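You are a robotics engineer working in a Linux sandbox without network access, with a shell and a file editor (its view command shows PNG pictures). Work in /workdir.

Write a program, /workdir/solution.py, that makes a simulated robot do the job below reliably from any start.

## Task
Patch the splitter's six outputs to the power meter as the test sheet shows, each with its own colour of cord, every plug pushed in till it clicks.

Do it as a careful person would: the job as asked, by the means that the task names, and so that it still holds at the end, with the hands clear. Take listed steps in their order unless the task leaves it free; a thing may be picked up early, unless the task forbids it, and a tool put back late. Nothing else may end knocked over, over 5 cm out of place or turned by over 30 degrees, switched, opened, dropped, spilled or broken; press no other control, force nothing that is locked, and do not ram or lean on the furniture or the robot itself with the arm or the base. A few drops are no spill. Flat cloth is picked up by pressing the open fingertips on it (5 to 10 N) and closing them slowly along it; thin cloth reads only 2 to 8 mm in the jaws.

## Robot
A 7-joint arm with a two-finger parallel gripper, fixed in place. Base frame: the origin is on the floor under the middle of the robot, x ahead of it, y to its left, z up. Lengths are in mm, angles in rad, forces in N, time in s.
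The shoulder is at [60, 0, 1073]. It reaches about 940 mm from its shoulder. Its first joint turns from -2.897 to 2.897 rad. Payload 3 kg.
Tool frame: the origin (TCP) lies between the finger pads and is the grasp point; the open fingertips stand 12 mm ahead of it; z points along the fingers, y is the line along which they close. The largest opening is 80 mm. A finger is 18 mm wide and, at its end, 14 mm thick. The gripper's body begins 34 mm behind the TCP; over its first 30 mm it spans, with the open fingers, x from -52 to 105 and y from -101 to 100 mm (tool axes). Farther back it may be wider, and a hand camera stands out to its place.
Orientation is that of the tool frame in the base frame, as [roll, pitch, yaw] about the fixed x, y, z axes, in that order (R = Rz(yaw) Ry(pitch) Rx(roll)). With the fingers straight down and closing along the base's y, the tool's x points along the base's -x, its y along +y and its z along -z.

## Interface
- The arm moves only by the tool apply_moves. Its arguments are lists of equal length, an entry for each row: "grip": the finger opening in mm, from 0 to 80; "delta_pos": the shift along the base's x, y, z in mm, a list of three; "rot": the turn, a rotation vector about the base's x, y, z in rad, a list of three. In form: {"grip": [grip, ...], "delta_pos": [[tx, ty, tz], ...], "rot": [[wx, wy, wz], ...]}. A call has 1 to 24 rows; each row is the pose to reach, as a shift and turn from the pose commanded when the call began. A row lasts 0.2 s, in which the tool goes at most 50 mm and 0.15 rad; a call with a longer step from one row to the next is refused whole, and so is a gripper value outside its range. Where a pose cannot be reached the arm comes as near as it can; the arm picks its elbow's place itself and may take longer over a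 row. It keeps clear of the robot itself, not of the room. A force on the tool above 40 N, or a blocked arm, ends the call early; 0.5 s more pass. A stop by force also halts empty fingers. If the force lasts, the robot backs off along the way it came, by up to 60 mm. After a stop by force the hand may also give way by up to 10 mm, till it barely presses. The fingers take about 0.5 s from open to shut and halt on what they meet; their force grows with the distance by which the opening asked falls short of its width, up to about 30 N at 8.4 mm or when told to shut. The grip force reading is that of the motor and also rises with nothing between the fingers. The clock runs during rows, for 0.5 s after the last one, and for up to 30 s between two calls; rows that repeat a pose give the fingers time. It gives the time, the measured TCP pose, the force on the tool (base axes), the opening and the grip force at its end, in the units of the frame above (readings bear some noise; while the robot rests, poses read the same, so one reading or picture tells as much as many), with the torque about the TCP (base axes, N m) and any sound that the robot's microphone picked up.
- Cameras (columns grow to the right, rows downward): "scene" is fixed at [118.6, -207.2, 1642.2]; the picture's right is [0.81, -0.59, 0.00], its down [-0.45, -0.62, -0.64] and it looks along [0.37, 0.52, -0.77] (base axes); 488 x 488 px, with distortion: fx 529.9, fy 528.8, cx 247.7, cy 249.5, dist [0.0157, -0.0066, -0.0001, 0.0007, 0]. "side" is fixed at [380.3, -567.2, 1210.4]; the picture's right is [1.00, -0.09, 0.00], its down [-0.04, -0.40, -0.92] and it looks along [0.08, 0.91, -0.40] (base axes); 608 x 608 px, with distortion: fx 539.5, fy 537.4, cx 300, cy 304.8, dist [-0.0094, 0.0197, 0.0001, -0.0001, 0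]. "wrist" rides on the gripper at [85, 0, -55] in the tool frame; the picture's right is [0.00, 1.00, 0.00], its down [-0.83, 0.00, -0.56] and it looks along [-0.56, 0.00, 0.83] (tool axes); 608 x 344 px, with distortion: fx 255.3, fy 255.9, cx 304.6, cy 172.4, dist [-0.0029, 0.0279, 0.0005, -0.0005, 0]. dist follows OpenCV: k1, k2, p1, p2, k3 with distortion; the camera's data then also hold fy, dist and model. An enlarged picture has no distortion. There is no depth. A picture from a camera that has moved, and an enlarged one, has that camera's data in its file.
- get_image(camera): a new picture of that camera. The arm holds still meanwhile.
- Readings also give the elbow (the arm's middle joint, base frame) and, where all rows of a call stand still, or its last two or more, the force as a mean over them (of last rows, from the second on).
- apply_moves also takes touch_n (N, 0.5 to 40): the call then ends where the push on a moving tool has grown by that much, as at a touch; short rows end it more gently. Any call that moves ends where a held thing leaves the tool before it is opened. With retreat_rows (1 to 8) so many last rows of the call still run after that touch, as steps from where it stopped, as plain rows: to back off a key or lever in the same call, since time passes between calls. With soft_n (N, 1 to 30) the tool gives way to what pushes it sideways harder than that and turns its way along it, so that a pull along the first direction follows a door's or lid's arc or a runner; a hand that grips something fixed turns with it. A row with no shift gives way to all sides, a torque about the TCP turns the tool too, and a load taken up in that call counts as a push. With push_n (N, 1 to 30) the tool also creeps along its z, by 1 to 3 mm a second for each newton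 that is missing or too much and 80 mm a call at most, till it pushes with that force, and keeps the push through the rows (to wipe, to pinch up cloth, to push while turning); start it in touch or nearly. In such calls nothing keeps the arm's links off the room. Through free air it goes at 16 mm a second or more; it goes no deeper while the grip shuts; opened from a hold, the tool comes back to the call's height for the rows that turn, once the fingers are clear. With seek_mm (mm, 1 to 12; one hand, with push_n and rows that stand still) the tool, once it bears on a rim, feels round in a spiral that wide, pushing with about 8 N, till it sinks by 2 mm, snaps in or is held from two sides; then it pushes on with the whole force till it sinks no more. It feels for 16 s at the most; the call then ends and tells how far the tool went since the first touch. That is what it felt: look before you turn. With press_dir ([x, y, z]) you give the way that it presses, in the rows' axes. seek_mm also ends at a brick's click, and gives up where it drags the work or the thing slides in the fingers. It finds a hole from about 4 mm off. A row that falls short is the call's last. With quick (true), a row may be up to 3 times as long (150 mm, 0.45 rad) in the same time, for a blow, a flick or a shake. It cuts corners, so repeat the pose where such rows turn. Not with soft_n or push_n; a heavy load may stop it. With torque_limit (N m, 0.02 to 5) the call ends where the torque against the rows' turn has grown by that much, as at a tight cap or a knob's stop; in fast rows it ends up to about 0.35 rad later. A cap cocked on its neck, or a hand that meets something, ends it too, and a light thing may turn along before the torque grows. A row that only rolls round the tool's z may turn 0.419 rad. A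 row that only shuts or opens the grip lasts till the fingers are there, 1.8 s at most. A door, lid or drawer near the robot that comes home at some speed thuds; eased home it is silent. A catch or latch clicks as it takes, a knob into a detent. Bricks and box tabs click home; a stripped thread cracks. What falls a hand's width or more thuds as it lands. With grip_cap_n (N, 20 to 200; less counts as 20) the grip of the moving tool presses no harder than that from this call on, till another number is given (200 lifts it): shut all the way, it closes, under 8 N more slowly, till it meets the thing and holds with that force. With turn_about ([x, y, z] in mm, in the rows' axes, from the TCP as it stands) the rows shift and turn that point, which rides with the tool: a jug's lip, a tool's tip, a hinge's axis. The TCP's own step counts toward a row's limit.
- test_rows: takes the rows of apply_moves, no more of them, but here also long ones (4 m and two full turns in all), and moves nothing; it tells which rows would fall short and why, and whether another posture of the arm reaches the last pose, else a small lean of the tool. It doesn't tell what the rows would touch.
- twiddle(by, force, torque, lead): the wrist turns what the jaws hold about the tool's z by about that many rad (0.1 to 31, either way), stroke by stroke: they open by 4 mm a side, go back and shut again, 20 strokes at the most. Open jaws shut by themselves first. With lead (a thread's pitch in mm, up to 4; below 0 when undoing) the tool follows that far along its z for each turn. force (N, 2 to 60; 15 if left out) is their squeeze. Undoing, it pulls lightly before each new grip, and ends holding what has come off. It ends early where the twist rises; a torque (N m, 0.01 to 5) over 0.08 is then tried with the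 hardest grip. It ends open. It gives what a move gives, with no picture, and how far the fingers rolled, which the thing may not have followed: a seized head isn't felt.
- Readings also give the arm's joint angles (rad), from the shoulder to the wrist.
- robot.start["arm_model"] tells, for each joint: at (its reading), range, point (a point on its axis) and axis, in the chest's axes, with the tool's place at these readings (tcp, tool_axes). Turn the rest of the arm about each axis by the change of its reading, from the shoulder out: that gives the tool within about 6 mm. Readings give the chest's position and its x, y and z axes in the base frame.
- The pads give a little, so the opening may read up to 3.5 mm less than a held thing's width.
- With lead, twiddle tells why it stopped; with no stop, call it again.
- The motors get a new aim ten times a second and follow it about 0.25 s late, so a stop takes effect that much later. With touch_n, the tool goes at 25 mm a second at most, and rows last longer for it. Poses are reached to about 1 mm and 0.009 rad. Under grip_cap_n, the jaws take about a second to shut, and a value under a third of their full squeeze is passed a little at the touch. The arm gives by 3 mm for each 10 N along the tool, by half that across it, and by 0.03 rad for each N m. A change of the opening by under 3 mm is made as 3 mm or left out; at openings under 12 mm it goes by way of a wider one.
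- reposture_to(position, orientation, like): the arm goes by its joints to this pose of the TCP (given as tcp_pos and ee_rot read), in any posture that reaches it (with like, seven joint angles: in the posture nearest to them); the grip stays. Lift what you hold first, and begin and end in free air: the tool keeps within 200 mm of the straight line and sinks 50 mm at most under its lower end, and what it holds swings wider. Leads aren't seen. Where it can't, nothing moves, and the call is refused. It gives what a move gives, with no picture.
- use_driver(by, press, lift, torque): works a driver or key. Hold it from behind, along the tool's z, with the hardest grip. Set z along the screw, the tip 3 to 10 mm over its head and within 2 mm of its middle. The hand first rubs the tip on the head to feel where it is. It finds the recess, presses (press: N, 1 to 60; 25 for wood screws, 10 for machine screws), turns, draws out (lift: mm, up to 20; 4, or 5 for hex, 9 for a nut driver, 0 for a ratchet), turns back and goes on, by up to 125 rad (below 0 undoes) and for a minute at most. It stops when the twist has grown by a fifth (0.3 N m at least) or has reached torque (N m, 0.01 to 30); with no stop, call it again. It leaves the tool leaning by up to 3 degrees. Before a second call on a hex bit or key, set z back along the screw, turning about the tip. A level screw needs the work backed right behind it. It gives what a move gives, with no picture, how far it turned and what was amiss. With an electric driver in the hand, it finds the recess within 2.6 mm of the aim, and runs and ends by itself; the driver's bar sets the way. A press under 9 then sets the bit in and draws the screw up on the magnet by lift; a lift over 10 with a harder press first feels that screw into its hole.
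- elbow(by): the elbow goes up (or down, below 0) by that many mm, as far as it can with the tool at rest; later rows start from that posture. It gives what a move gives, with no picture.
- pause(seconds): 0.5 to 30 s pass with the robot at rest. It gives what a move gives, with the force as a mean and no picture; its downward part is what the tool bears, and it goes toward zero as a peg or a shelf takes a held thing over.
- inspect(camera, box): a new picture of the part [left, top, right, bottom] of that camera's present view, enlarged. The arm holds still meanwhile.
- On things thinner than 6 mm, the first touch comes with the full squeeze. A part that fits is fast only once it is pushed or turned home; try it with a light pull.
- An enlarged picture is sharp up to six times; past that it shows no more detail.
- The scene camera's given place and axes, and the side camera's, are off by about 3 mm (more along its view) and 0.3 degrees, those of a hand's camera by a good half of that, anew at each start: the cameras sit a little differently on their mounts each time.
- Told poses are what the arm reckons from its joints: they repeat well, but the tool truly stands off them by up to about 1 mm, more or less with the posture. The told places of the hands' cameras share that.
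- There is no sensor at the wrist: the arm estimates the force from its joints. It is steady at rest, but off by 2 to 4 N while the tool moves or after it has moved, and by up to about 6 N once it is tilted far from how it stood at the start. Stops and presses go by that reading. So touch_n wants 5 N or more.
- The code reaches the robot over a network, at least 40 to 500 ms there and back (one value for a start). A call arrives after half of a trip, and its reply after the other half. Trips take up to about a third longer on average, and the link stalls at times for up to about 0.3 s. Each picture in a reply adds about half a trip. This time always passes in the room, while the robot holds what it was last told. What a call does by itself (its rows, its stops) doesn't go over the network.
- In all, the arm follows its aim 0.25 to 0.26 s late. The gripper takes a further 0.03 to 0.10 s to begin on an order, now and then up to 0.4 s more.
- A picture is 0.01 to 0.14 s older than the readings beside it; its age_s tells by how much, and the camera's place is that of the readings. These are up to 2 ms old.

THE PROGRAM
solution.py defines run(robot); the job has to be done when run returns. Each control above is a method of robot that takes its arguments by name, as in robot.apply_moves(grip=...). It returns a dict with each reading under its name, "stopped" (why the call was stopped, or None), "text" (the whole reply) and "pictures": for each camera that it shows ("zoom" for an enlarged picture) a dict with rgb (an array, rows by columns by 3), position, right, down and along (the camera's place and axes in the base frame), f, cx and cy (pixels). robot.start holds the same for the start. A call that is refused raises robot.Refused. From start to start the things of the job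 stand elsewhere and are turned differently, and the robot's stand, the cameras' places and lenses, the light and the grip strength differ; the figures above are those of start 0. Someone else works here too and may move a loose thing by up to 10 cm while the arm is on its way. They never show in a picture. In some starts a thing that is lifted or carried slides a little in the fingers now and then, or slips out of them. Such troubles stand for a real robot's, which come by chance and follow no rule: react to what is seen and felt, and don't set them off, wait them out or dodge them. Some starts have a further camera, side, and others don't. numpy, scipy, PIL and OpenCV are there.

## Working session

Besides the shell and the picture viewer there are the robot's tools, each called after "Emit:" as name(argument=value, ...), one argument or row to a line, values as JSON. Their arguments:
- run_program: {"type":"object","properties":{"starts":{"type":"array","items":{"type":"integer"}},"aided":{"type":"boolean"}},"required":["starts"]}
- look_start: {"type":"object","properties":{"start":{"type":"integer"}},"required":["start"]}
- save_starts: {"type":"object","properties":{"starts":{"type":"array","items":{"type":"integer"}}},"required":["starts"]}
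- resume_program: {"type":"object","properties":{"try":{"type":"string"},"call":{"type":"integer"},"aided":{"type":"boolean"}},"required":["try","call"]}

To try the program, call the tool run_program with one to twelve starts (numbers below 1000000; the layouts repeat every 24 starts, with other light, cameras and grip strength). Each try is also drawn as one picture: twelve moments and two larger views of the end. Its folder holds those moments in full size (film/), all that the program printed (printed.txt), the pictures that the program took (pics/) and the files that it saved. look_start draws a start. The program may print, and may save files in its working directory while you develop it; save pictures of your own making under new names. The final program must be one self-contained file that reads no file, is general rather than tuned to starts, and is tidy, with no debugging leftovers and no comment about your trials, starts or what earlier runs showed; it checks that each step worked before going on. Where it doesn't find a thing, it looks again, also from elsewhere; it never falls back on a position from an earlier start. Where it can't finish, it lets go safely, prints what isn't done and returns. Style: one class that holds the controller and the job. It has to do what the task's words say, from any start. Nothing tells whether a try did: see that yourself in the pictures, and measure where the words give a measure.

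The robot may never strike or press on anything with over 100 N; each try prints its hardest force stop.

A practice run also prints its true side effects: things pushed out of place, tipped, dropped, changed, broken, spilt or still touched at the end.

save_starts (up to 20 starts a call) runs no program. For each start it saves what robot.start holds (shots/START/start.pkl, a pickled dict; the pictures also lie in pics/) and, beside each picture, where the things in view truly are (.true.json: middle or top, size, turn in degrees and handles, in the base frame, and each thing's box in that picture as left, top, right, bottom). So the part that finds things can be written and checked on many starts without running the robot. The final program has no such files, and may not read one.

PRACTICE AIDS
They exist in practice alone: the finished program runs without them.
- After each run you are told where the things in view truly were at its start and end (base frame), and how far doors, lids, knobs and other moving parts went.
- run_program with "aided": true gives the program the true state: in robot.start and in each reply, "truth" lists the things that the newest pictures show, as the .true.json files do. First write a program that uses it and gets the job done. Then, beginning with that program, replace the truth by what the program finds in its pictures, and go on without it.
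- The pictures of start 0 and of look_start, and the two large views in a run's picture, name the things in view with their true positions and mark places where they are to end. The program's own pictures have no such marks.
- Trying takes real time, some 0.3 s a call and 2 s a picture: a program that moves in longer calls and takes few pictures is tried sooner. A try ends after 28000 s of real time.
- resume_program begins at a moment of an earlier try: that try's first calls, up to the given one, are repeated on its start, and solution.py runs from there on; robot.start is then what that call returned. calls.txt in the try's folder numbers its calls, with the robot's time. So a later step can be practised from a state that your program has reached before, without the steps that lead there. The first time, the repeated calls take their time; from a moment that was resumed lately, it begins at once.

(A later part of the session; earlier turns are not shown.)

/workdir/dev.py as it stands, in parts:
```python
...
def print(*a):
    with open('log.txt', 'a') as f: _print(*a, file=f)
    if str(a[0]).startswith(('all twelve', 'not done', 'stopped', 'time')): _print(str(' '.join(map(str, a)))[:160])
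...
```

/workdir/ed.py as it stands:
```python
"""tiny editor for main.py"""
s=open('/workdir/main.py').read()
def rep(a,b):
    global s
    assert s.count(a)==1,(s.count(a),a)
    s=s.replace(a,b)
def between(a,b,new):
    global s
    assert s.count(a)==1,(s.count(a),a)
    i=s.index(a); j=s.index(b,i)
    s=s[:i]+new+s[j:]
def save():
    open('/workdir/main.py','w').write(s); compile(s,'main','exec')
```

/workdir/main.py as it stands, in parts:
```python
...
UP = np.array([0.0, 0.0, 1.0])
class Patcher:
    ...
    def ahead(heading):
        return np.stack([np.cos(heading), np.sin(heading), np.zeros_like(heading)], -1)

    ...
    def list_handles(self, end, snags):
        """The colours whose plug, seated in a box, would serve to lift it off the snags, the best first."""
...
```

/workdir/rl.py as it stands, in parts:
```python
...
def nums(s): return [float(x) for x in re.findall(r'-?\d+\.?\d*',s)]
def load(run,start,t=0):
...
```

```bash
cd /workdir; sed -n 1040,1300p main.py
```

```text
        """Where to bring the hand so that a cord held far from its plug draws it out to the open table."""
        across = (hold.point - self.work_point(0, 0)) @ self.right(self.work_heading())
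        goal = self.work_point(260, np.clip(across, -230, 230))
        for share in np.linspace(1, 0.2, 9):
            hand = hold.point + share * (goal - hold.point)
            if (np.linalg.norm(hand - hold.point) > 40 and self.may_go(plug, hand, hold.distance)
                    and self.accessible(hand, hold.heading, hold.lean, 10)):
                return hand, hold.heading
        return None

    def relay(self, plug, hold):
        """Take a plug or its cord and lay it elsewhere; tells whether the arm could try."""
        spot = (self.choose_spot if hold.distance <= 80 else self.choose_tow)(plug, hold)
        if spot is None:
            return False
        hand, heading = spot
        floor = self.tip_drop(hold.lean)
        self.grip = hold.opening
        print('  relay d', hold.distance, 'cost', round(hold.cost), 'at', hold.point[:2].round(), round(np.degrees(hold.heading)), 'skew', round(np.degrees(self.wrap(hold.heading - hold.along))), 'lean', round(np.degrees(hold.lean)), 'to', hand[:2].round(), round(np.degrees(heading)), hold.kind)  # DBG
        if not self.come_over(self.at_height(hold.point, floor), hold.heading, hold.lean,
                              [(self.at_height(hand, floor + 5), heading, hold.lean)]):
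            return False
        height = self.lower(hold.point, hold.heading, hold.lean, self.OVER_CORDS if hold.kind == 'body' else 0)
        print('  height', round(height, 1))  # DBG
        if height > (7 if hold.kind == 'body' else 3.5):
            self.rise()
            return True
        self.set_grip(0.0)
        print('  width', self.reply['grip_width'])  # DBG
        if self.draw_back(hold.along, 45 if self.is_crossed(plug) else 3):
            if hold.kind == 'roll':
                self.roll(plug, hold, hand, heading)
            else:
                self.convey(self.at_height(hand, floor + 22), heading)
        trail = self.ahead(self.heading - hold.flip)
        if hold.distance > 80:
            trail = (plug.centre - self.pos) / np.linalg.norm(plug.centre - self.pos)
        self.expect_at(plug, self.pos + trail * hold.distance)
        self.put_down()
        return True

    def draw_back(self, heading, distance):
        """Lift what the fingers hold just off the table, drawing it back from under what lies on it."""
        back = self.pos - self.ahead(heading) * distance + UP * 6
        return self.creep(back if self.clearance(back, self.heading, self.lean) > 3 else self.pos + UP * 6)

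    def roll(self, plug, hold, hand, heading):
        """Let a plug hang from the pinched cord, then lay it down across the fingers."""
        length, back = hold.distance, -self.ahead(heading - hold.flip)
        top = self.at_height(hand - back * (length + 20), length + 42)
        if (self.creep(self.at_height(self.pos + self.ahead(hold.along) * 0.4 * length, length + 42))
                and self.convey(top, heading)):
            for out, height in ((8, length + 22), (0.7 * length + 10, 0.7 * length),
                                (length + 20, self.tip_drop(hold.lean) + 6)):
                self.creep(self.at_height(top + back * out, height))
            self.rolled.discard(plug.key)

    def convey(self, goal, heading):
        """Bring what the fingers hold to a pose, by a way that keeps the hand clear."""
        start, start_heading, lean = self.pos, self.heading, self.lean
        turn = self.turn_between(start, start_heading, goal, heading)
        away = -self.ahead(self.work_heading())
        least = min(self.clearance(start, start_heading, lean) - 1, 6)

        def is_clear(via, part):
            legs = ((start, via, 0, part), (via, goal, part, 1))
            return all(self.clearance(begin + share * (end - begin),
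                                      start_heading + turn * (first + share * (last - first)), lean) > least
                       for begin, end, first, last in legs for share in np.linspace(0.1, 1, 10))

        middle = (start + goal) / 2 + UP * 10
        detours = [(middle, 0.5), (start + away * 50 + UP * 20, 0.0), (middle + away * 40 + UP * 25, 0.5),
                   (start + away * 90 + UP * 40, 0.3), (middle + away * 80 + UP * 50, 0.5)]
        via, part = next((detour for detour in detours if is_clear(*detour)),
                         (self.at_height(start, self.TRAVEL_HEIGHT), 0.0))
        return self.creep(via, start_heading + turn * part, lean) and self.creep(goal, heading, lean)

    def put_down(self):
        """Lower what the fingers hold to the table, let go and rise."""
        floor = self.at_height(self.pos, self.tip_drop(self.lean) + 5)
        if self.clearance(floor, self.heading, self.lean) > 2:
            self.move(floor, step=6, touch_n=7)
        self.set_grip(self.OPENING)
        self.rise()

    def rake(self, plug, hook):
        """Set the shut fingertips down behind a cord and draw it out; tells whether the arm could try."""
        floor, back = self.tip_drop(hook.lean), -self.ahead(hook.heading)
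        pos = self.at_height(hook.point, floor)
        stroke = np.clip(140 - self.box_gap(pos[None])[0] + max(hook.distance - 55, 0), 45, 220)
        while stroke > 30 and not self.may_go(plug, pos + back * stroke, hook.distance):
            stroke -= 10
        print('  rake d', hook.distance, 'cost', round(hook.cost), 'at', pos[:2].round(), 'stroke', round(stroke))  # DBG
        self.grip = 0.0
        if not self.come_over(pos, hook.heading, hook.lean, [(pos + back * stroke, hook.heading, hook.lean)]):
            return False
        height = self.lower(pos, hook.heading, hook.lean)
        print('  height', round(height, 1))  # DBG
        if height < 9:
            if height > 1.8:
                self.rows(np.outer(np.arange(9), back * 2.5) - UP)
            self.creep(self.at_height(pos + back * stroke, floor + 0.9))
            self.move(self.pos - back * 4 + UP * 12)
            self.expect_at(plug, plug.centre + back * stroke / 2)
        self.rise()
        return True

    def drag(self, plug, step):
        """Press on a plug and draw it away from the boxes; tells whether the arm could try."""
        back = -self.ahead(step.heading)
        self.grip = 0.0
        if not self.come_over(step.point, step.heading, self.DRAG_LEAN):
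            return False
        height = self.lower(step.point, step.heading, self.DRAG_LEAN)
        print('  drag height', round(height, 1))  # DBG
        if height < 14 and self.may_go(plug, step.point + back * 64, 0):
            self.rows(np.outer(np.arange(1, 17), back * 4), push_n=5, press_dir=(-UP).tolist())
            self.expect_at(plug, plug.centre + back * 30)
        self.rise()
        return True

    # ------------------------------------------------------------------ plugging in

    def holding(self):
        return 6.2 < self.reply['grip_width'] < 9.4

    def staging(self, box, index):
        return self.at_height(self.socket(box, index) - self.ahead(box.heading) * 70, self.CARRY_HEIGHT)

    def pick(self, plug):
        """Take a plug by its body; returns how it sits in the fingers, or None."""
        high = self.is_crowded(plug) or self.is_crossed(plug)
        height = self.lower(plug.centre - self.ahead(plug.heading) * (0 if high else 3), plug.heading, self.LEAN,
                            self.OVER_CORDS if high else 0)
        width = self.set_grip(0.0) if height < self.OVER_CORDS + 1.6 else self.OPENING
        print('  pick', 'high' if high else 'deep', round(height, 1), width, 'table', round(self.table, 1))  # DBG
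        if not self.holding():
            if width < 6:
                self.misses.append(plug.centre)
            elif 6 < height < 10:
                self.set_grip(70.0)     # a finger stands on another plug and draws it aside
                self.move(self.pos + UP * 15)
        elif width < np.median(self.widths) - 0.45 and not self.tries[(*plug.key, 'roll')] > 1:
            self.rolled.add(plug.key)
        else:
            return SimpleNamespace(nose=self.PLUG_HALF_LENGTH - (self.pos - plug.centre) @ self.ahead(plug.heading),
                                   level=self.pos[2] + self.SOCKET_HEIGHT - self.PLUG_AXIS + 0.2, width=width)
        self.set_grip(self.OPENING)
        self.rise()
        return None

    def carry(self, plug, box, index):
        """Bring the held plug in front of its socket."""
        if self.is_crossed(plug) and not self.draw_back(self.heading, 30):
            return False
        lifted = self.at_height(self.pos, 55)
        if self.clearance(lifted - self.ahead(self.heading) * 15, self.heading, self.LEAN) > 5:
            lifted -= self.ahead(self.heading) * 15
        return (self.creep(lifted) and self.holding() and self.convey(self.staging(box, index), box.heading)
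                and self.holding())

    def sight_plug(self, view, held):
        """How far the held plug's axis lies to the right of the TCP and below it."""
        right = self.right(self.heading)
        corner = self.pos + self.ahead(self.heading) * (held.nose - 8) + UP * 2 - right * 8
        front = self.rectify(view, view.rgb, corner, right / 10, -UP / 10, (161, 200))
        chroma = np.ptp(front[:, 60:100].mean(1), axis=1)
        top = np.argmax(chroma > 0.5 * chroma[:150].max())
        chroma = np.ptp(front[top + 5:top + 20].mean(0), axis=1)
        columns = np.nonzero(chroma >= 0.5 * chroma.max())[0]
        return (columns[0] + columns[-1]) / 20 - 8, top / 10 - 2 + self.PLUG_AXIS

    def aim(self, box, index, held, trust):
        """Where the hand has to be for the held plug's nose to meet its socket; None if the box is not there.

        The picture may correct the height that the grasp on the table gave by up to trust.
        """
        view = self.picture()
        fit = self.fit_row(view, box.centre, box.heading)
        aside, drop = self.sight_plug(view, held)
        print('  refit', (fit.centre - box.centre).round(1), np.degrees(fit.heading - box.heading).round(1), round(fit.score, 1), 'aside', round(aside, 1), 'z', round(fit.centre[2] + drop + 0.9, 1), 'level', round(held.level, 1))  # DBG
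        if fit.score < 4 or np.linalg.norm(fit.centre - box.centre) > 20:
            return None
        box.centre, box.heading = fit.centre, fit.heading
        mouth = self.socket(box, index) - self.ahead(box.heading) * held.nose
        level = held.level + np.clip(mouth[2] + drop + 0.9 - held.level, -trust, trust) * 0.7
        return np.append((mouth - self.right(box.heading) * np.clip(aside, -1, 1))[:2], level)

    def press(self, forward, rest, limit, end):
        """Push on in small steps till the latch clicks, the force passes a limit or the hand the end."""
        for _ in range(14):
            if self.clicks or not self.holding():
                break
            self.rows(np.outer([1, 2, 2], forward))
            print('     press', round((self.pos - end) @ forward, 1), round((rest - self.force) @ forward, 1))  # DBG
            if (rest - self.force) @ forward > limit or (self.pos - end) @ forward > 5:
                break
        return self.clicks > 0

    def push_home(self, forward, rest, end):
        """Push the held plug on till it clicks, feeling round for the way where it sticks."""
        if not self.press(forward, rest, 14, end) and self.holding() and (self.pos - end) @ forward < 3:
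            self.ease_off(forward, rest)
            self.rows(np.zeros((3, 3)), push_n=10, seek_mm=4, press_dir=forward.tolist())
            print('     seek', round((self.pos - end) @ forward, 1))  # DBG
            if (self.pos - end) @ forward > -5:
                self.press(forward, rest, 22, end)
        print('  insert', self.clicks, 'lateral', round((self.pos - end) @ self.right(self.heading), 1), 'z', round(self.pos[2] - end[2], 1))  # DBG
        self.ease_off(forward, rest)
        return self.clicks > 0

    def ease_off(self, forward, rest):
        self.rows([forward * ((self.force - rest) @ forward) / self.STIFFNESS] * 2)

    def insert(self, box, index, held):
        """Push the held plug into its socket till it clicks, with a fresh aim if it doesn't."""
        for attempt in range(2):
            if attempt:
                self.move(self.pos - self.ahead(box.heading) * 22, step=4, touch_n=12)
                if not (self.holding() and self.creep(self.staging(box, index), box.heading, force=12)):
                    return False
            mouth = self.aim(box, index, held, 4 if attempt else 1)
            if mouth is None:
                return False
            forward = self.ahead(box.heading)
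            self.move(mouth - forward * 14, box.heading, self.LEAN, step=12)
            if not self.settle(mouth - forward * 5, box.heading, self.LEAN, 0.5) or not self.holding():
                return False
            rest, self.clicks = self.force, 0
            self.rows(np.outer([2, 4, 6, 7, 7], forward))
            if self.push_home(forward, rest, mouth + forward * self.SOCKET_DEPTH):
                return True
        return False

    def withdraw(self):
        """Let go of a seated plug and rise clear of it."""
        self.set_grip(self.OPENING)
        self.move(self.pos + UP * 18 - self.ahead(self.heading) * 8, step=10)
        self.move(self.at_height(self.pos - self.ahead(self.heading) * 40, self.TRAVEL_HEIGHT))

    def give_back(self, box):
        """Take a plug that did not go in away from its box."""
        back = -self.ahead(box.heading)
        self.move(self.pos + back * 20, step=4, touch_n=12)
        self.creep(self.at_height(self.pos + back * 30, 80))
        self.creep(self.at_height(self.pos + back * (130 - self.box_gap(self.pos[None])[0]), 60))

    def plug_in(self, plug, _):
        """Take a plug to its socket and seat it; tells whether the arm could try."""
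        colour, end = plug.key
        box, index = self.boxes[end], self.sheet[colour][end]
        seat = self.socket(box, index) - self.ahead(box.heading) * 15 + UP * 11
        self.grip = self.OPENING
        if not self.come_over(self.at_height(plug.centre, self.tip_drop(self.LEAN)), plug.heading, self.LEAN,
                              [(pos, box.heading, self.LEAN) for pos in (self.staging(box, index), seat)]):
            return False
        held = self.pick(plug)
        if held is None:
            return True
        arrived = self.carry(plug, box, index)
        if arrived and self.insert(box, index, held):
```

```bash
cd /workdir; sed -n 1300,1565p main.py
```

```text
        if arrived and self.insert(box, index, held):
            self.withdraw()
            self.plugged.add(plug.key)
            self.widths.append(held.width)
            self.forget(plug)
            print(f'{self.name(colour, end)} clicked in')
            return True
        print('  failed, arrived', arrived, self.reply['stopped'], self.reply['grip_width'], self.force)  # DBG
        if self.box_gap(self.pos[None])[0] < 100 and self.reply['grip_width'] > 2:
            self.give_back(box)
        self.expect_at(plug, self.pos)
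        self.put_down()
        if arrived:
            self.tries[colour, end, 'refused'] += 1
            if self.tries[colour, end, 'refused'] > 1:
                self.rolled.add(plug.key)
            self.check_sockets([end])
        return True

    # ------------------------------------------------------------------ seated plugs

    def grip_seated(self, colour, end):
        """Take hold of a plug that sticks in its socket."""
        heading = self.boxes[end].heading
        pos = self.socket_for(colour, end) - self.ahead(heading) * 24 + UP * 10
        near = pos - self.ahead(heading) * 8 + UP * 20
        self.grip = self.OPENING
        if self.come_over(near, heading, self.LEAN) and self.creep(near, heading) and self.creep(pos, heading):
            self.settle(pos, heading, self.LEAN)
            self.set_grip(0.0)
        print('  grip seated', colour, end, self.reply['grip_width'])  # DBG
        if not self.holding():
            self.withdraw()
        return self.grip == 0

    def reseat(self, colour, end):
        """Press a plug that sticks in its socket; tells whether it clicked."""
        if not self.grip_seated(colour, end):
            return False
        forward, rest, self.clicks = self.ahead(self.heading), self.force, 0
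        self.press(forward, rest, 17, self.pos + forward * 4)
        self.ease_off(forward, rest)
        if self.clicks or (colour, end) in self.plugged:
            self.withdraw()
        else:
            self.give_back(self.boxes[end])
            self.put_down()
        return self.clicks > 0

    def is_filled(self, view, colour, end):
        points = self.patch(self.socket_for(colour, end) + UP * 2, self.boxes[end].heading, (-25, -14), (0, 1))
        print('  seated', colour, end, round(self.tints(self.colours_at(view, points) / 180)[colour].mean(), 2))  # DBG
        return self.tints(self.colours_at(view, points) / 180)[colour].mean() > 0.15

    def bare_nose(self, view, colour, end):
        """How much of a plug's white nose shows in front of its socket, from an enlarged picture."""
        socket = self.socket_for(colour, end)
        points = self.patch(socket + UP * self.PLUG_AXIS, self.boxes[end].heading, (-14, 0), (0, 1))
        chroma = np.ptp(self.colours_at(self.close_up(view, socket, 100), points).mean(0), axis=1)
        return np.clip(1 - chroma / np.median(chroma[:6]), 0, 1)[6:].sum()

    def check_sockets(self, ends=(0, 1)):
        """Compare the sockets with the record: strike off the empty ones and press home what came unlatched."""
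        doubtful = []
        for end in ends:
            view = self.remeasure(self.boxes[end])
            for colour in self.sheet:
                key = colour, end
                if not self.is_filled(view, *key):
                    self.pops = max(self.pops - (key in self.plugged), 0)
                    self.plugged.discard(key)
                elif key not in self.plugged:
                    doubtful.append((np.inf, key))
                elif self.pops:
                    doubtful.append((self.bare_nose(view, *key), key))
        print('check', self.pops, [(round(float(nose), 1), *key) for nose, key in doubtful])  # DBG
        for _, key in sorted(doubtful, reverse=True):
            if (self.pops or key not in self.plugged) and self.reseat(*key):
                self.pops -= key in self.plugged
                self.plugged.add(key)
                print(f'{self.name(*key)} clicked in again')
        if len(ends) == 2:
            self.pops = 0

    # ------------------------------------------------------------------ cords caught behind a box's foot

    def outer_side(self, end):
        """1 if a box's right wall faces away from its neighbour, -1 if its left does."""
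        return np.sign((self.boxes[end].centre - self.boxes[1 - end].centre) @ self.right(self.boxes[end].heading))

    def cords_at_wall(self, view, corner, forward, outward, side):
        """The cords that come out from under a side wall, which begins at that corner, behind the front foot."""
        depths, snags = np.arange(-20.0, 120.0), []
        strip = corner + depths[:, None, None] * forward + np.arange(6, 16)[:, None] * outward
        rgb = cv2.GaussianBlur(self.colours_at(view, strip), (0, 0), 0.8)
        seen = self.sample(self.open_view(view), self.project(view, strip))
        for colour, tint in self.tints(rgb / np.maximum(median_filter(rgb, (21, 1, 1)), 30)).items():
            profile = np.convolve(np.sort(cv2.dilate(tint * seen, np.ones((7, 1), np.uint8)))[:, 3], np.ones(7) / 7, 'same')
            depth = depths[profile.argmax()]
            if profile.max() > 0.08: print('  wall', side, colour, depth, round(profile.max(), 2))  # DBG
            if profile.max() > 0.22 and depth > self.FOOT_DEPTHS[0]:
                snags.append(SimpleNamespace(colour=colour, side=side, point=corner + forward * max(depth, 36)))
        return snags

    def find_snags(self, end):
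        """The cords that pass under a side wall of a box behind its front foot."""
        box, snags = self.boxes[end], []
        forward, right = self.ahead(box.heading), self.right(box.heading)
        for side in (-1, 1):
            wall = self.at_height(box.centre + right * side * self.BOX_WIDTH / 2, self.PLUG_AXIS)
            eye = wall + right * side * (50 if side == self.outer_side(end) else 10) - forward * 60 + UP * 250
            while self.radius(eye) > 680 and (wall - eye) @ forward < 300:
                eye -= forward * 10
            lean = np.arctan2((wall - eye) @ forward + 50, 250) - self.CAMERA_PITCH + np.radians(6)
            self.grip = 80.0
            self.travel(eye - self.attitude(box.heading, lean).apply(self.CAMERA), box.heading, lean)
            snags += self.cords_at_wall(self.close_up(self.picture(), wall + forward * 50, 150), wall, forward, right * side, side)
        return snags

    def lifted_side(self, end, snags):
        """The side of a box that is to swing back; 0 if it has to go back as a whole."""
        return self.outer_side(end) * all(snag.side == self.outer_side(end) for snag in snags)

    def list_handles(self, end, snags):
        """The colours whose plug, seated in a box, would serve to lift it off the snags, the best first."""
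        box = self.boxes[end]
        best = 2.5 * self.PITCH * self.lifted_side(end, snags)
        colours = [colour for colour in self.sheet if all(snag.colour != colour for snag in snags) and self.clearance(
            self.socket_for(colour, end) - self.ahead(box.heading) * 30 + UP * 10, box.heading, self.LEAN) > 10
            or (colour, end) in self.plugged]
        return sorted(colours, key=lambda colour: abs(self.on_box(box, self.socket_for(colour, end))[1] - best))

    def lift_off(self, colour, end, snags):
        """Raise a box's front by a seated plug and ease it back till its feet have passed over the snagged cords."""
        box = self.boxes[end]
        if not self.grip_seated(colour, end):
            return
        level, across = self.pos[2], self.on_box(box, self.socket_for(colour, end))[1]
        side = self.lifted_side(end, snags)
        self.move(self.pos + self.ahead(box.heading) * 4 + UP * 17, step=2)
        pose = SimpleNamespace(centre=box.centre + self.ahead(box.heading) * 3 + UP * 12, heading=box.heading)
        for _ in range(20):
            pose = self.fit_row(self.picture(), pose.centre, pose.heading)
            need = max(self.on_box(pose, snag.point)[0] for snag in snags) - 4
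            spare = self.NUDGE_LIMIT + 4 - np.linalg.norm((self.box_middle(pose) - box.origin)[:2])
            print('  lift', pose.centre.round(1), np.degrees(pose.heading).round(1), round(pose.score, 1), 'need', round(need, 1), 'spare', round(spare, 1), self.pos.round(1), self.force)  # DBG
            if min(need, spare) < 1 or pose.score < 4 or self.pops or not self.holding():
                break
            arm = np.array([self.FOOT_ACROSS + side * across, side * (self.FOOT_DEPTHS[1] + 24)])
            turn = min(need, spare, 8) / np.linalg.norm(arm)
            step = turn * (self.ahead(pose.heading) * arm[0] + self.right(pose.heading) * arm[1])
            self.move(np.append((self.pos + step)[:2], level + 17), pose.heading + side * turn, step=2)
            pose.centre = pose.centre + step * 0.7
        self.move(np.append((self.pos - self.ahead(self.heading) * 5)[:2], level), step=2)
        self.withdraw()
        box.centre, box.heading = self.at_height(pose.centre, self.SOCKET_HEIGHT), pose.heading
        self.check_sockets([end])

    def free_cords(self):
        """Free the cords that are caught behind a front foot; their plugs are too thick to pass under a box."""
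        for end in (0, 1):
            for _ in range(2):
                snags = self.find_snags(end)
                for colour in self.list_handles(end, snags) if snags else ():
                    print('handle by', colour, end, [(snag.colour, snag.side) for snag in snags])  # DBG
                    if self.seat({(colour, end)}, 4):
                        self.lift_off(colour, end, snags)
                        break
                else:
                    break

    # ------------------------------------------------------------------ the job

    def name(self, colour, end):
        return f'the {colour} plug at {("output", "channel")[end]} {("123456", "ABCDEF")[end][self.sheet[colour][end]]}'

    def steps_spent(self, key):
        return sum(count for (*other, _), count in self.tries.items() if tuple(other) == key)

    def rank(self, plug):
        """Plugs against a box come first, then those that slack loops of cord would soon cover."""
        heading, key = self.work_heading(), (plug.colour, self.destination(plug))
        offset = plug.centre - self.work_point(0, 0)
        return (abs(offset @ self.right(heading)) + abs(offset @ self.ahead(heading)) / 2
                - 600 * self.is_walled_in(plug) + 700 * (self.steps_spent(key) // 5)
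                + 600 * (key in self.rolled and len(self.open_ends(plug.colour)) == 2))

    def handle(self, plug):
        """Take the most promising next step with a plug; a kind of step loses favour each time it is taken."""
        steps = [step for find in (self.list_picks, self.list_rakes, self.list_drags, self.list_body_holds,
                                   self.list_cord_holds, self.list_rolls) for step in find(plug)]
        for step in steps:
            tries = self.tries[(*plug.key, step.kind)]
            step.cost += tries * self.chance.uniform(30, 50)
        print(round(self.reply['time']), 'handle', *plug.key, plug.centre[:2].round(1), round(np.degrees(plug.heading)), round(float(plug.likeness), 2), 'tries', self.steps_spent(plug.key), 'direct', bool(self.list_picks(plug)), 'crossed', self.is_crossed(plug), 'cord', len(plug.cord) * 5, {k: round(min(s.cost for s in steps if s.kind == k)) for k in {s.kind for s in steps}})  # DBG
        for _ in range(4):
            if not steps:
                break
            best = min(steps, key=lambda step: step.cost)
            if best.act(plug, best):
                self.tries[(*plug.key, best.kind)] += 1
                return
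            steps = [step for step in steps if step.kind != best.kind or abs(step.distance - best.distance) > 50
                     or abs(self.wrap(step.heading - best.heading)) > 0.5]
        self.tries[(*plug.key, 'none')] += 5 - self.steps_spent(plug.key) % 5

    def seat(self, wanted, patience):
        """Work till the wanted plugs are seated, with at most so many steps for each; tells whether they are."""
        unseen = 0
        for _ in range(patience * len(wanted)):
            if self.pops:
                self.check_sockets()
            if wanted <= self.plugged:
                break
            if self.missing() > unseen:
                self.survey()
            unseen = self.missing()
            plugs = [plug for plug in self.loose if (plug.colour, self.destination(plug)) in wanted - self.plugged
                     and self.steps_spent((plug.colour, self.destination(plug))) < patience]
            if plugs:
                plug = self.examine(min(plugs, key=self.rank))
                if plug is not None:
                    self.handle(plug)
                    for other in self.loose:
                        other.chart = None
                    self.least_likeness = self.SURE_LIKENESS
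            elif unseen and self.least_likeness > 0.7:
                self.least_likeness -= 0.06
                self.check_sockets()
                unseen = 0
            else:
                break
        return wanted <= self.plugged

    def patch_all(self):
        wanted = {(colour, end) for colour in self.sheet for end in (0, 1)}
        for _ in range(3):
            done = self.seat(wanted, 20)
            self.check_sockets()
            if not done or wanted <= self.plugged:
                return

    def run(self):
        try:
            self.locate_boxes()
            self.calibrate_mount()
            self.read_sheet()
            self.survey()
            self.free_cords()
            self.make_room()
            self.patch_all()
        except (RuntimeError, self.robot.Refused) as trouble:
            print('stopped:', trouble)
            if len(self.boxes) == 2 and self.grip == 0:
                self.put_down()
        self.rise()
        undone = [self.name(colour, end) for colour in self.sheet for end in self.open_ends(colour)]
        print('all twelve plugs are seated' if self.sheet and not undone else 'not done: ' + (', '.join(undone) or 'all'))
        print('time', round(self.reply['time']))  # DBG


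def run(robot):
    Patcher(robot).run()
```

```bash
cd /workdir; sed -n 755,815p main.py; cat rl.py; for s in 2 4 14 20; do echo == $s; grep -n -E "wall|handle by|^box|proud|remeasured" runs/044_start$s/log.txt | head -14; done
```

```text
        sides = np.arange(across[0], across[1] + 0.5)
        along, across = np.meshgrid(np.arange(along[0], along[1] + 0.5), np.append(-sides[::-1], sides))
        return centre + along[..., None] * self.ahead(heading) + across[..., None] * self.right(heading)

    def open_ends(self, colour):
        return [end for end in (0, 1) if (colour, end) not in self.plugged]

    def missing(self):
        """How many plugs are neither seated nor seen."""
        return 2 * len(self.sheet) - len(self.plugged) - len(self.loose)

    def table_margin(self, point):
        """How far a point lies inside the table's edge."""
        return np.inf if self.area is None else cv2.pointPolygonTest(self.area, (point[0], point[1]), True)

    def outline_table(self, charts):
        corners = [self.socket(box, index)[:2] for box in self.boxes for index in (-1, 6)]
        for chart in charts:
            top = cv2.morphologyEx(np.uint8(chart.seen & (chart.white > 158)), cv2.MORPH_OPEN, np.ones((21, 21)))
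            outlines = cv2.findContours(top, cv2.RETR_EXTERNAL, cv2.CHAIN_APPROX_SIMPLE)[0]
            if outlines:
                corners += list(max(outlines, key=cv2.contourArea)[:, 0] + chart.origin[:2])
        self.area = cv2.convexHull(np.float32(corners))

    def is_credible(self, plug):
        """A doubtful outline counts only where a plug is expected, or when nothing better is left."""
        misses = sum(np.linalg.norm(plug.centre - place) < 10 for place in self.misses)
        if plug.likeness < 0.95 and (self.table_margin(plug.centre) < -5 or misses > 1):
            return False
        for old in self.loose:
            distance = np.linalg.norm(old.centre - plug.centre) if old.colour == plug.colour else np.inf
            if (distance < 8 and abs(self.wrap(old.heading - plug.heading)) < 0.26
                    or distance < 120 and not old.likeness and plug.likeness > 0.78):
                return True
        return plug.likeness > self.least_likeness

    def is_gone(self, chart, plug):
        """Whether a chart shows bare table where a plug lay."""
        body = self.patch(plug.centre, plug.heading, (-3, 17), (0, 3))
        return (self.read_chart(chart, chart.seen, body).min() > 0.9
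                and self.read_chart(chart, chart.tints[plug.colour], body).mean() < 0.15)

    def look(self, point, height, heading, half):
        """Chart the table round a point and bring the list of loose plugs up to date."""
        chart = self.chart(self.aim_at(point, height, heading), point, half)
        chart.plugs = [plug for plug in self.find_plugs(chart) if self.is_credible(plug)]
        kept = [plug for plug in self.loose if not self.is_gone(chart, plug) and all(
            other.colour != plug.colour or np.linalg.norm(other.centre - plug.centre) > 25 for other in chart.plugs)]
        kept.sort(key=lambda plug: -np.linalg.norm(plug.centre - point))
        sure = [plug for plug in chart.plugs if plug.likeness > self.SURE_LIKENESS]
        self.loose = []
        for plug in sure + sorted(kept + chart.plugs[len(sure):], key=lambda plug: -min(plug.likeness, self.SURE_LIKENESS)):
            alike = [other for other in self.loose if other.colour == plug.colour]
            if (len(alike) < len(self.open_ends(plug.colour))
                    and all(np.linalg.norm(plug.centre - other.centre) > 25 for other in alike)
                    and all(np.linalg.norm(plug.centre - other.centre) > 6 for other in self.loose)):
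                self.loose.append(plug)
        return chart

    def survey(self):
        """Look over the table in front of the boxes till all loose plugs are found."""
"""load a run: Patcher with boxes, table, gains from its log"""
import re,glob,numpy as np,off,cv2
from types import SimpleNamespace as NS
good={'blue': (0, 2), 'orange': (1, 0), 'green': (2, 4), 'brown': (3, 1), 'red': (4, 5),'yellow': (5, 3)}
def nums(s): return [float(x) for x in re.findall(r'-?\d+\.?\d*',s)]
def load(run,start,t=0):
    d=f'runs/{run}_start{start}'; P=off.mk(); P.sheet=good; P.boxes=[]; P.dir=d
    P.times={int(l.split()[0]):float(l.split()[1]) for l in open(d+'/calls.txt') if l[0].isdigit()}
    P.pics=sorted(glob.glob(d+'/pics/*wrist.png'),key=lambda f:int(f.split('/')[-1].split('_')[0]))
    shots=[l.split() for l in open(d+'/calls.txt') if 'get_image' in l]
    P.calls={num(f):int(l[0]) for f,l in zip(P.pics[1:],shots)}
    P.times={num(f):float(l[1]) for f,l in zip(P.pics[1:],shots)}
    P.gains=off.see(P,P.pics[1]).gains
    for l in open(d+'/log.txt'):
        m=re.match(r'(?:survey )?(\d+) ',l)
        if m and int(m[1])>max(t,100): break
        n=nums(l)
        if l.startswith('box'): P.boxes.append(NS(centre=np.array(n[:3]),heading=np.radians(n[3])))
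        if l.startswith('pads'):
            P.mount=np.array(n[3:6])
            for b in P.boxes: b.centre=b.centre+P.attitude(b.heading,P.FACE_LEAN).apply(P.mount)
        if l.startswith('table'): P.table=n[0]
        if l.startswith('remeasured'):
            b=min(P.boxes,key=lambda b:np.linalg.norm(b.centre-n[:3])); b.centre=np.array(n[:3]); b.heading=np.radians(n[3])
        m=re.match(r'the (\w+) plug at (\w+) . clicked',l)
        if m and t: P.plugged.add((m[1],int(m[2]=='channel')))
    return P
def num(f): return int(f.split('/')[-1].split('_')[0])
def pic_at(P,t):
    """last wrist picture taken at or before robot time t"""
    return [f for f in P.pics if P.times.get(num(f),0)<=t+0.6][-1]
def plan(P,f,back=150,across=0,size=(1000,560),scale=1.0):
    v=off.see(P,f); h=P.work_heading(); o=P.work_point(back-size[1]/2,across-size[0]/2)+[0,0,2]
    im=P.rectify(v,v.rgb,o,P.right(h)/scale,-P.ahead(h)/scale,(int(size[0]*scale),int(size[1]*scale)))
    return np.clip(im[...,::-1]*1.1,0,255).astype(np.uint8)
== 2
1:box [701.8 247.  783.5] 6.2 21.9
2:box [681.  -31.5 783.4] -9.4 20.3
7:  wall 1 red 70.0 0.93
8:  wall 1 brown 68.0 0.09
9:proud 29.4 (np.float64(38.0), np.float64(19.0))
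11:remeasured [699.3 -34.9 781.6] -8.1 20.2 moved 18.6
12:proud 17.6 (np.float64(-38.0), np.float64(5.0))
14:remeasured [705.1 249.9 782. ] 5.6 22.1 moved 3.9
15:proud 14.0 None
110:remeasured [693.3 -40.3 781.4] -26.0 15.3 moved 32.6
170:remeasured [693.2 -40.  781.7] -25.9 12.5 moved 32.2
193:remeasured [693.2 -40.1 782. ] -25.9 14.0 moved 32.2
317:remeasured [693.7 -40.9 782.1] -25.8 9.0 moved 33.0
363:remeasured [717.2 242.7 782.7] 10.5 10.9 moved 14.5
== 4
1:box [557.8 443.1 783.6] 4.0 26.0
2:box [576.2 164.7 783.6] -2.5 24.4
7:  wall -1 green 44.0 0.69
8:proud 21.7 (np.float64(114.0), np.float64(13.0))
10:remeasured [563.4 439.9 781. ] 6.8 25.9 moved 5.3
11:proud 10.9 None
160:remeasured [563.  440.6 781. ] 6.6 15.4 moved 5.1
167:remeasured [573.6 166.2 780.9] -2.7 12.6 moved 2.8
176:remeasured [563.2 440.6 781.1] 6.6 15.5 moved 5.2
183:remeasured [573.6 166.4 780.6] -2.6 12.6 moved 3.0
192:remeasured [563.  440.7 780.8] 6.9 15.5 moved 5.1
199:remeasured [573.9 166.4 780.8] -2.6 12.6 moved 2.8
208:remeasured [562.9 440.8 780.8] 6.6 15.6 moved 5.0
215:remeasured [573.9 166.3 780.6] -2.6 12.7 moved 2.7
== 14
1:box [ 518.8 -626.1  784.1] -90.2 18.6
2:box [ 228.3 -575.9  783.6] -85.2 18.0
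7:  wall 1 green 74.0 0.14
8:  wall -1 green 39.0 0.96
9:  wall 1 green 57.0 0.85
10:proud 60.5 (np.float64(-114.0), np.float64(51.0))
13:remeasured [ 235.8 -587.9  782.2] -89.5 18.0 moved 12.4
14:proud 40.7 (np.float64(-114.0), np.float64(33.0))
17:remeasured [ 242.7 -598.3  782.2] -93.6 17.1 moved 22.7
18:proud 24.1 (np.float64(-114.0), np.float64(15.0))
21:remeasured [ 248.1 -609.   782.3] -97.7 17.0 moved 32.7
172:remeasured [ 518.8 -627.9  783.7] -90.1 9.4 moved 1.8
179:remeasured [ 248.4 -608.8  783. ] -97.6 10.8 moved 32.5
== 20
1:box [433.  592.6 783.4] 48.5 22.3
2:box [644.1 388.8 783.3] 41.5 21.1
7:  wall -1 green 64.0 0.73
8:  wall 1 green -8.0 0.6
9:proud 11.6 None
72:remeasured [640.6 385.2 781.2] 41.1 17.8 moved 5.0
86:remeasured [434.1 594.3 780.9] 48.5 22.4 moved 2.0
93:remeasured [640.8 385.6 780.9] 41.1 18.7 moved 4.7
164:remeasured [642.5 377.5 781.3] 44.2 14.5 moved 9.4
178:remeasured [434.  594.1 781.3] 48.6 20.9 moved 1.8
185:remeasured [641.9 372.8 781.2] 46.0 15.6 moved 13.1
261:remeasured [434.  594.4 781.3] 48.7 18.8 moved 2.2
328:remeasured [434.5 593.8 781.8] 48.8 13.4 moved 1.9
335:remeasured [642.2 374.3 781.3] 45.7 11.4 moved 11.7
```

```bash
cd /workdir; cat > /tmp/e.py <<'EOF'
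from ed import *
rep("self.ahead(box.heading) * 30 + UP * 10, box.heading, self.LEAN) > 10","self.ahead(box.heading) * 30 + UP * 14, box.heading, self.LEAN) > 10")
rep("if profile.max() > 0.22 and","if profile.max() > 0.33 and")
save()
EOF
PYTHONPATH=. python3 /tmp/e.py; cat > /tmp/t.py <<'EOF'
from rl import *
for s,end,col,side in ((2,1,'red',1),(4,0,'green',-1),(14,1,'green',1),(20,0,'green',-1)):
    P=load('044',s)
    P.boxes=[]
    for l in open(P.dir+'/log.txt'):
        if l.startswith('box'):
            n=nums(l); P.boxes.append(NS(centre=np.array(n[:3])-[0,0,1.8],heading=np.radians(n[3])))
    print(s,P.table,P.list_handles(end,[NS(colour=col,side=side)]))
EOF
PYTHONPATH=. python3 /tmp/t.py; python3 lg.py 044 20 | cut -c1-260 | head -70
```

```text
box [433 592.6 783.4] 48.5 22.3 |box [644.1 388.8 783.3] 41.5 21.1 |S0 |wall -1 green 64 0.73 |wall 1 green -8 0.6 |proud 11.6 None |truth off [0.2 -0.2 3.9] 1 [741, 753] |
38 gre1 (667,307,-54) .97 t0 |drag h11.9 |
58 red0 (329,567,139) .99 t0 |rake d 55 c15 at [381 543] stroke 66 |h1.1 |
79 gre1 (661,302,-58) .98 t1 |rake d 15 c36 at [664 324] stroke 110 |h0.8 |
103 gre1 (580,239,-62) .97 t2 D X |pick high 3.5 7.9  |insert 1 0 z -0.5 |OK |
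146 red1 (753,215,-2) .98 t0 |rake d 45 c19 at [728 234] stroke 82 |h0.6 |
168 gre0 (358,749,115) .92 t0 |rake d 250 c138 at [461 529] stroke 30 |h0.1 |
188 gre0 (361,744,114) .88 t1 |rake d 235 c119 at [435 533] stroke 30 |h0.5 |no green [351 732 744] 0 |S1 |
247 blu0 (223,663,124) .97 t0 |rake d 55 c15 at [264 630] stroke 52 |h0.4 |
269 yel1 (506,257,-51) .97 t0 D |pick high 4 7.9  |seek -0.4 |insert 0 1.4 z 0.9 |failed, arrived True None 7.7 [-13.3 -5.7 3.2] |remeasured [640.6 385.2 781.2] 41.1 17.8 moved 5 |check 0 [(inf, 'yellow', 1)] |@ 360 pop None [1, 1, -1] |remeasured [434.1 594.3
401 yel1 (561,288,39) .98 t2 D X |R45 c35 at [525 263] 15 sk0 to [558 247] 15 cord |h-0.1 |width 1.8 |
430 red0 (300,542,128) .98 t1 D |pick high 3.7 7.7  |insert 1 -0.1 z -0.5 |OK |
475 yel1 (601,255,13) .98 t3 D |pick deep 0.2 7.9  |insert 1 -0.1 z -0.2 |OK |
513 blu1 (593,201,-46) .98 t0 D X |pick high 3.8 7.9  |insert 1 0.4 z -0.2 |OK |
559 ora1 (534,175,-43) .98 t0 D |pick deep -0 7.9  |seek -1.8 |insert 0 -4.7 z 2.1 |failed, arrived True None 7.7 [-11.8 -11.2 5.7] |remeasured [642.5 377.5 781.3] 44.2 14.5 moved 9.4 |check 0 [(inf, 'orange', 1)] |@ 658 pop None [1, 1, -0] |remeasured [434 59
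760 ora1 (487,360,55) .91 t2 D |R-3 c40 at [489 362] 55 sk0 to [429 442] 47 body |h4.1 |width 7.9 |
787 ora1 (431,440,55) .99 t3 D |pick deep 0.2 8.1  |seek -3.2 |insert 1 -0.1 z -0 |OK |
834 bro0 (196,469,144) .97 t0 D |pick deep -0.1 7.9  |insert 1 -0 z -0.3 |OK |
877 yel0 (219,657,119) .99 t0 D |pick high 4.9 7.7  |seek -2 |insert 0 0.8 z 1.5 |seek -0 |insert 0 -1 z 0.8 |failed, arrived True None 7.7 [0.4 -0.5 -0.5] |remeasured [434 594.4 781.3] 48.7 18.8 moved 2.2 |
993 yel0 (428,434,27) .98 t2 D |R-3 c40 at [431 436] 27 sk0 to [451 405] 18 body |h4.1 |width 8.1 |
1018 yel0 (448,403,14) .98 t3 D |pick deep -0.2 8.1  |insert 1 -0.5 z -0.7 |OK |
1060 red1 (730,168,-9) .99 t1 D |pick deep -0 7.9  |insert 1 -0.8 z 0.1 |OK |
1104 bro1 (679,130,-27) .98 t0 D |pick deep -0.1 7.9  |insert 1 0.1 z -0.3 |OK |
1150 blu0 (200,643,115) .99 t1 D |pick deep 0 7.9  |insert 1 -0.5 z 0.3 |OK |
1192 ora0 (166,634,124) .98 t0 D |pick deep 0.1 7.9  |insert 1 -0.3 z -0.3 |OK |remeasured [434.5 593.8 781.8] 48.8 13.4 moved 1.9 |remeasured [642.2 374.3 781.3] 45.7 11.4 moved 11.7 |S1 |remeasured [434.4 594 781.6] 48.9 13.6 moved 2 |remeasured [642.2 374.3
1372 gre0 (629,296,-11) .76 t2 |rake d 100 c120 at [551 350] stroke 104 |h3.4 |no green [592 259 744] 0 |S1 |remeasured [434.2 594 781.9] 48.6 13.7 moved 1.9 |remeasured [642.1 374.2 781.2] 45.8 11.5 moved 11.8 |S1 |remeasured [433.9 593.7 781.7] 48.6 13.6 mov
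1624 gre0 (639,290,-10) .8 t3 |rake d 105 c128 at [554 341] stroke 105 |h0.3 |no green [603 253 744] 0 |S1 |remeasured [435 591.6 782.1] 49.4 13.2 moved 1 |remeasured [642.2 374.3 781.3] 45.7 11.3 moved 11.7 |S1 |remeasured [434.7 591.4 782 ] 49.6 13.4 moved 0Traceback (most recent call last):
  File "/tmp/t.py", line 1, in <module>
    from rl import *
  File "/workdir/rl.py", line 2, in <module>
    import re,glob,numpy as np,off,cv2
  File "/workdir/off.py", line 2, in <module>
    import json,pickle,glob,cv2,numpy as np,time
ModuleNotFoundError: No module named 'cv2'
```

```bash
cd /workdir; python3 /tmp/t.py; grep -n "UP \* 14, box" main.py; sed -n '/^269 handle/,/^401 handle/p' runs/044_start20/log.txt | cut -c1-150 | head -90
```

```text
2 739.91 ['green', 'yellow', 'blue', 'brown', 'orange']
4 738.9 ['blue', 'orange', 'brown', 'red', 'yellow']
14 740.2 ['red', 'yellow', 'blue', 'brown', 'orange']
20 739.05 ['blue', 'orange', 'brown', 'red', 'yellow']
1428:            self.socket_for(colour, end) - self.ahead(box.heading) * 30 + UP * 14, box.heading, self.LEAN) > 10
269 handle yellow 1 [505.9 257.4] -51 0.97 tries 0 direct True crossed False cord 400 {'pick': 0, 'cord': 52, 'body': 40}
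  pick high 4.0 7.9 table 740.1
  refit [ 0.4  0.5 -0.2] 0.0 20.7 aside 0.4 z 795.1 level 797.4
     press -7.7 11.9
     press -7.4 14.9
     seek -0.4
     press -0.3 14.8
     press 0.7 16.3
     press 2.6 18.7
     press 5.0 16.9
  insert 0 lateral 1.4 z 0.9
      @ 328 None stopped in row 5: the force on the tool changed by as much as was aske [-8.0, -4.0, 0.0]
      @ 330 None stopped in row 1: the force on the tool changed by as much as was aske [-4.0, 0.0, -1.0]
      @ 331 None stopped in row 1: the force on the tool changed by as much as was aske [-4.0, -0.0, -2.0]
      @ 332 snap None [-13.0, -6.0, 3.0]
  failed, arrived True None 7.7 [-13.3  -5.7   3.2]
      @ 333 None stopped in row 4: the force on the tool changed by as much as was aske [-4.0, -0.0, -1.0]
      @ 334 None stopped in row 1: the force on the tool changed by as much as was aske [-5.0, -1.0, -1.0]
      @ 335 None stopped in row 1: the force on the tool changed by as much as was aske [-2.0, 2.0, -2.0]
      @ 338 None stopped in row 1: the force on the tool changed by as much as was aske [-7.0, -0.0, 0.0]
remeasured [640.6 385.2 781.2] 41.1 17.8 moved 5.0
  seated blue 1 0.0
  seated orange 1 0.0
  seated green 1 0.93
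  seated brown 1 0.0
  seated red 1 0.0
  seated yellow 1 0.89
check 0 [(inf, 'yellow', 1)]
  grip seated yellow 1 7.9
     press -3.9 6.6
     press -3.9 10.5
     press -3.0 14.5
     press -2.3 18.4
      @ 360 pop None [1.0, 1.0, -1.0]
remeasured [434.1 594.3 780.9] 48.5 22.4 moved 2.0
  seated blue 0 0.0
  seated orange 0 0.0
  seated green 0 0.03
  seated brown 0 0.0
  seated red 0 0.0
  seated yellow 0 0.0
remeasured [640.8 385.6 780.9] 41.1 18.7 moved 4.7
  seated blue 1 0.0
  seated orange 1 0.0
  seated green 1 0.93
  seated brown 1 0.0
  seated red 1 0.0
  seated yellow 1 0.0
check 1 [(3.3, 'green', 1)]
  grip seated green 1 8.1
     press -3.9 6.8
     press -3.2 8.7
     press -2.5 16.1
     press -0.8 15.9
     press 0.1 17.5
401 handle yellow 1 [561.3 288.1] 39 0.98 tries 2 direct True crossed True cord 400 {'pick': 76, 'cord': 35, 'body': 100}
```

```bash
cd /workdir; CAP=1500 python3 dev.py
```

```text
(no output)
```

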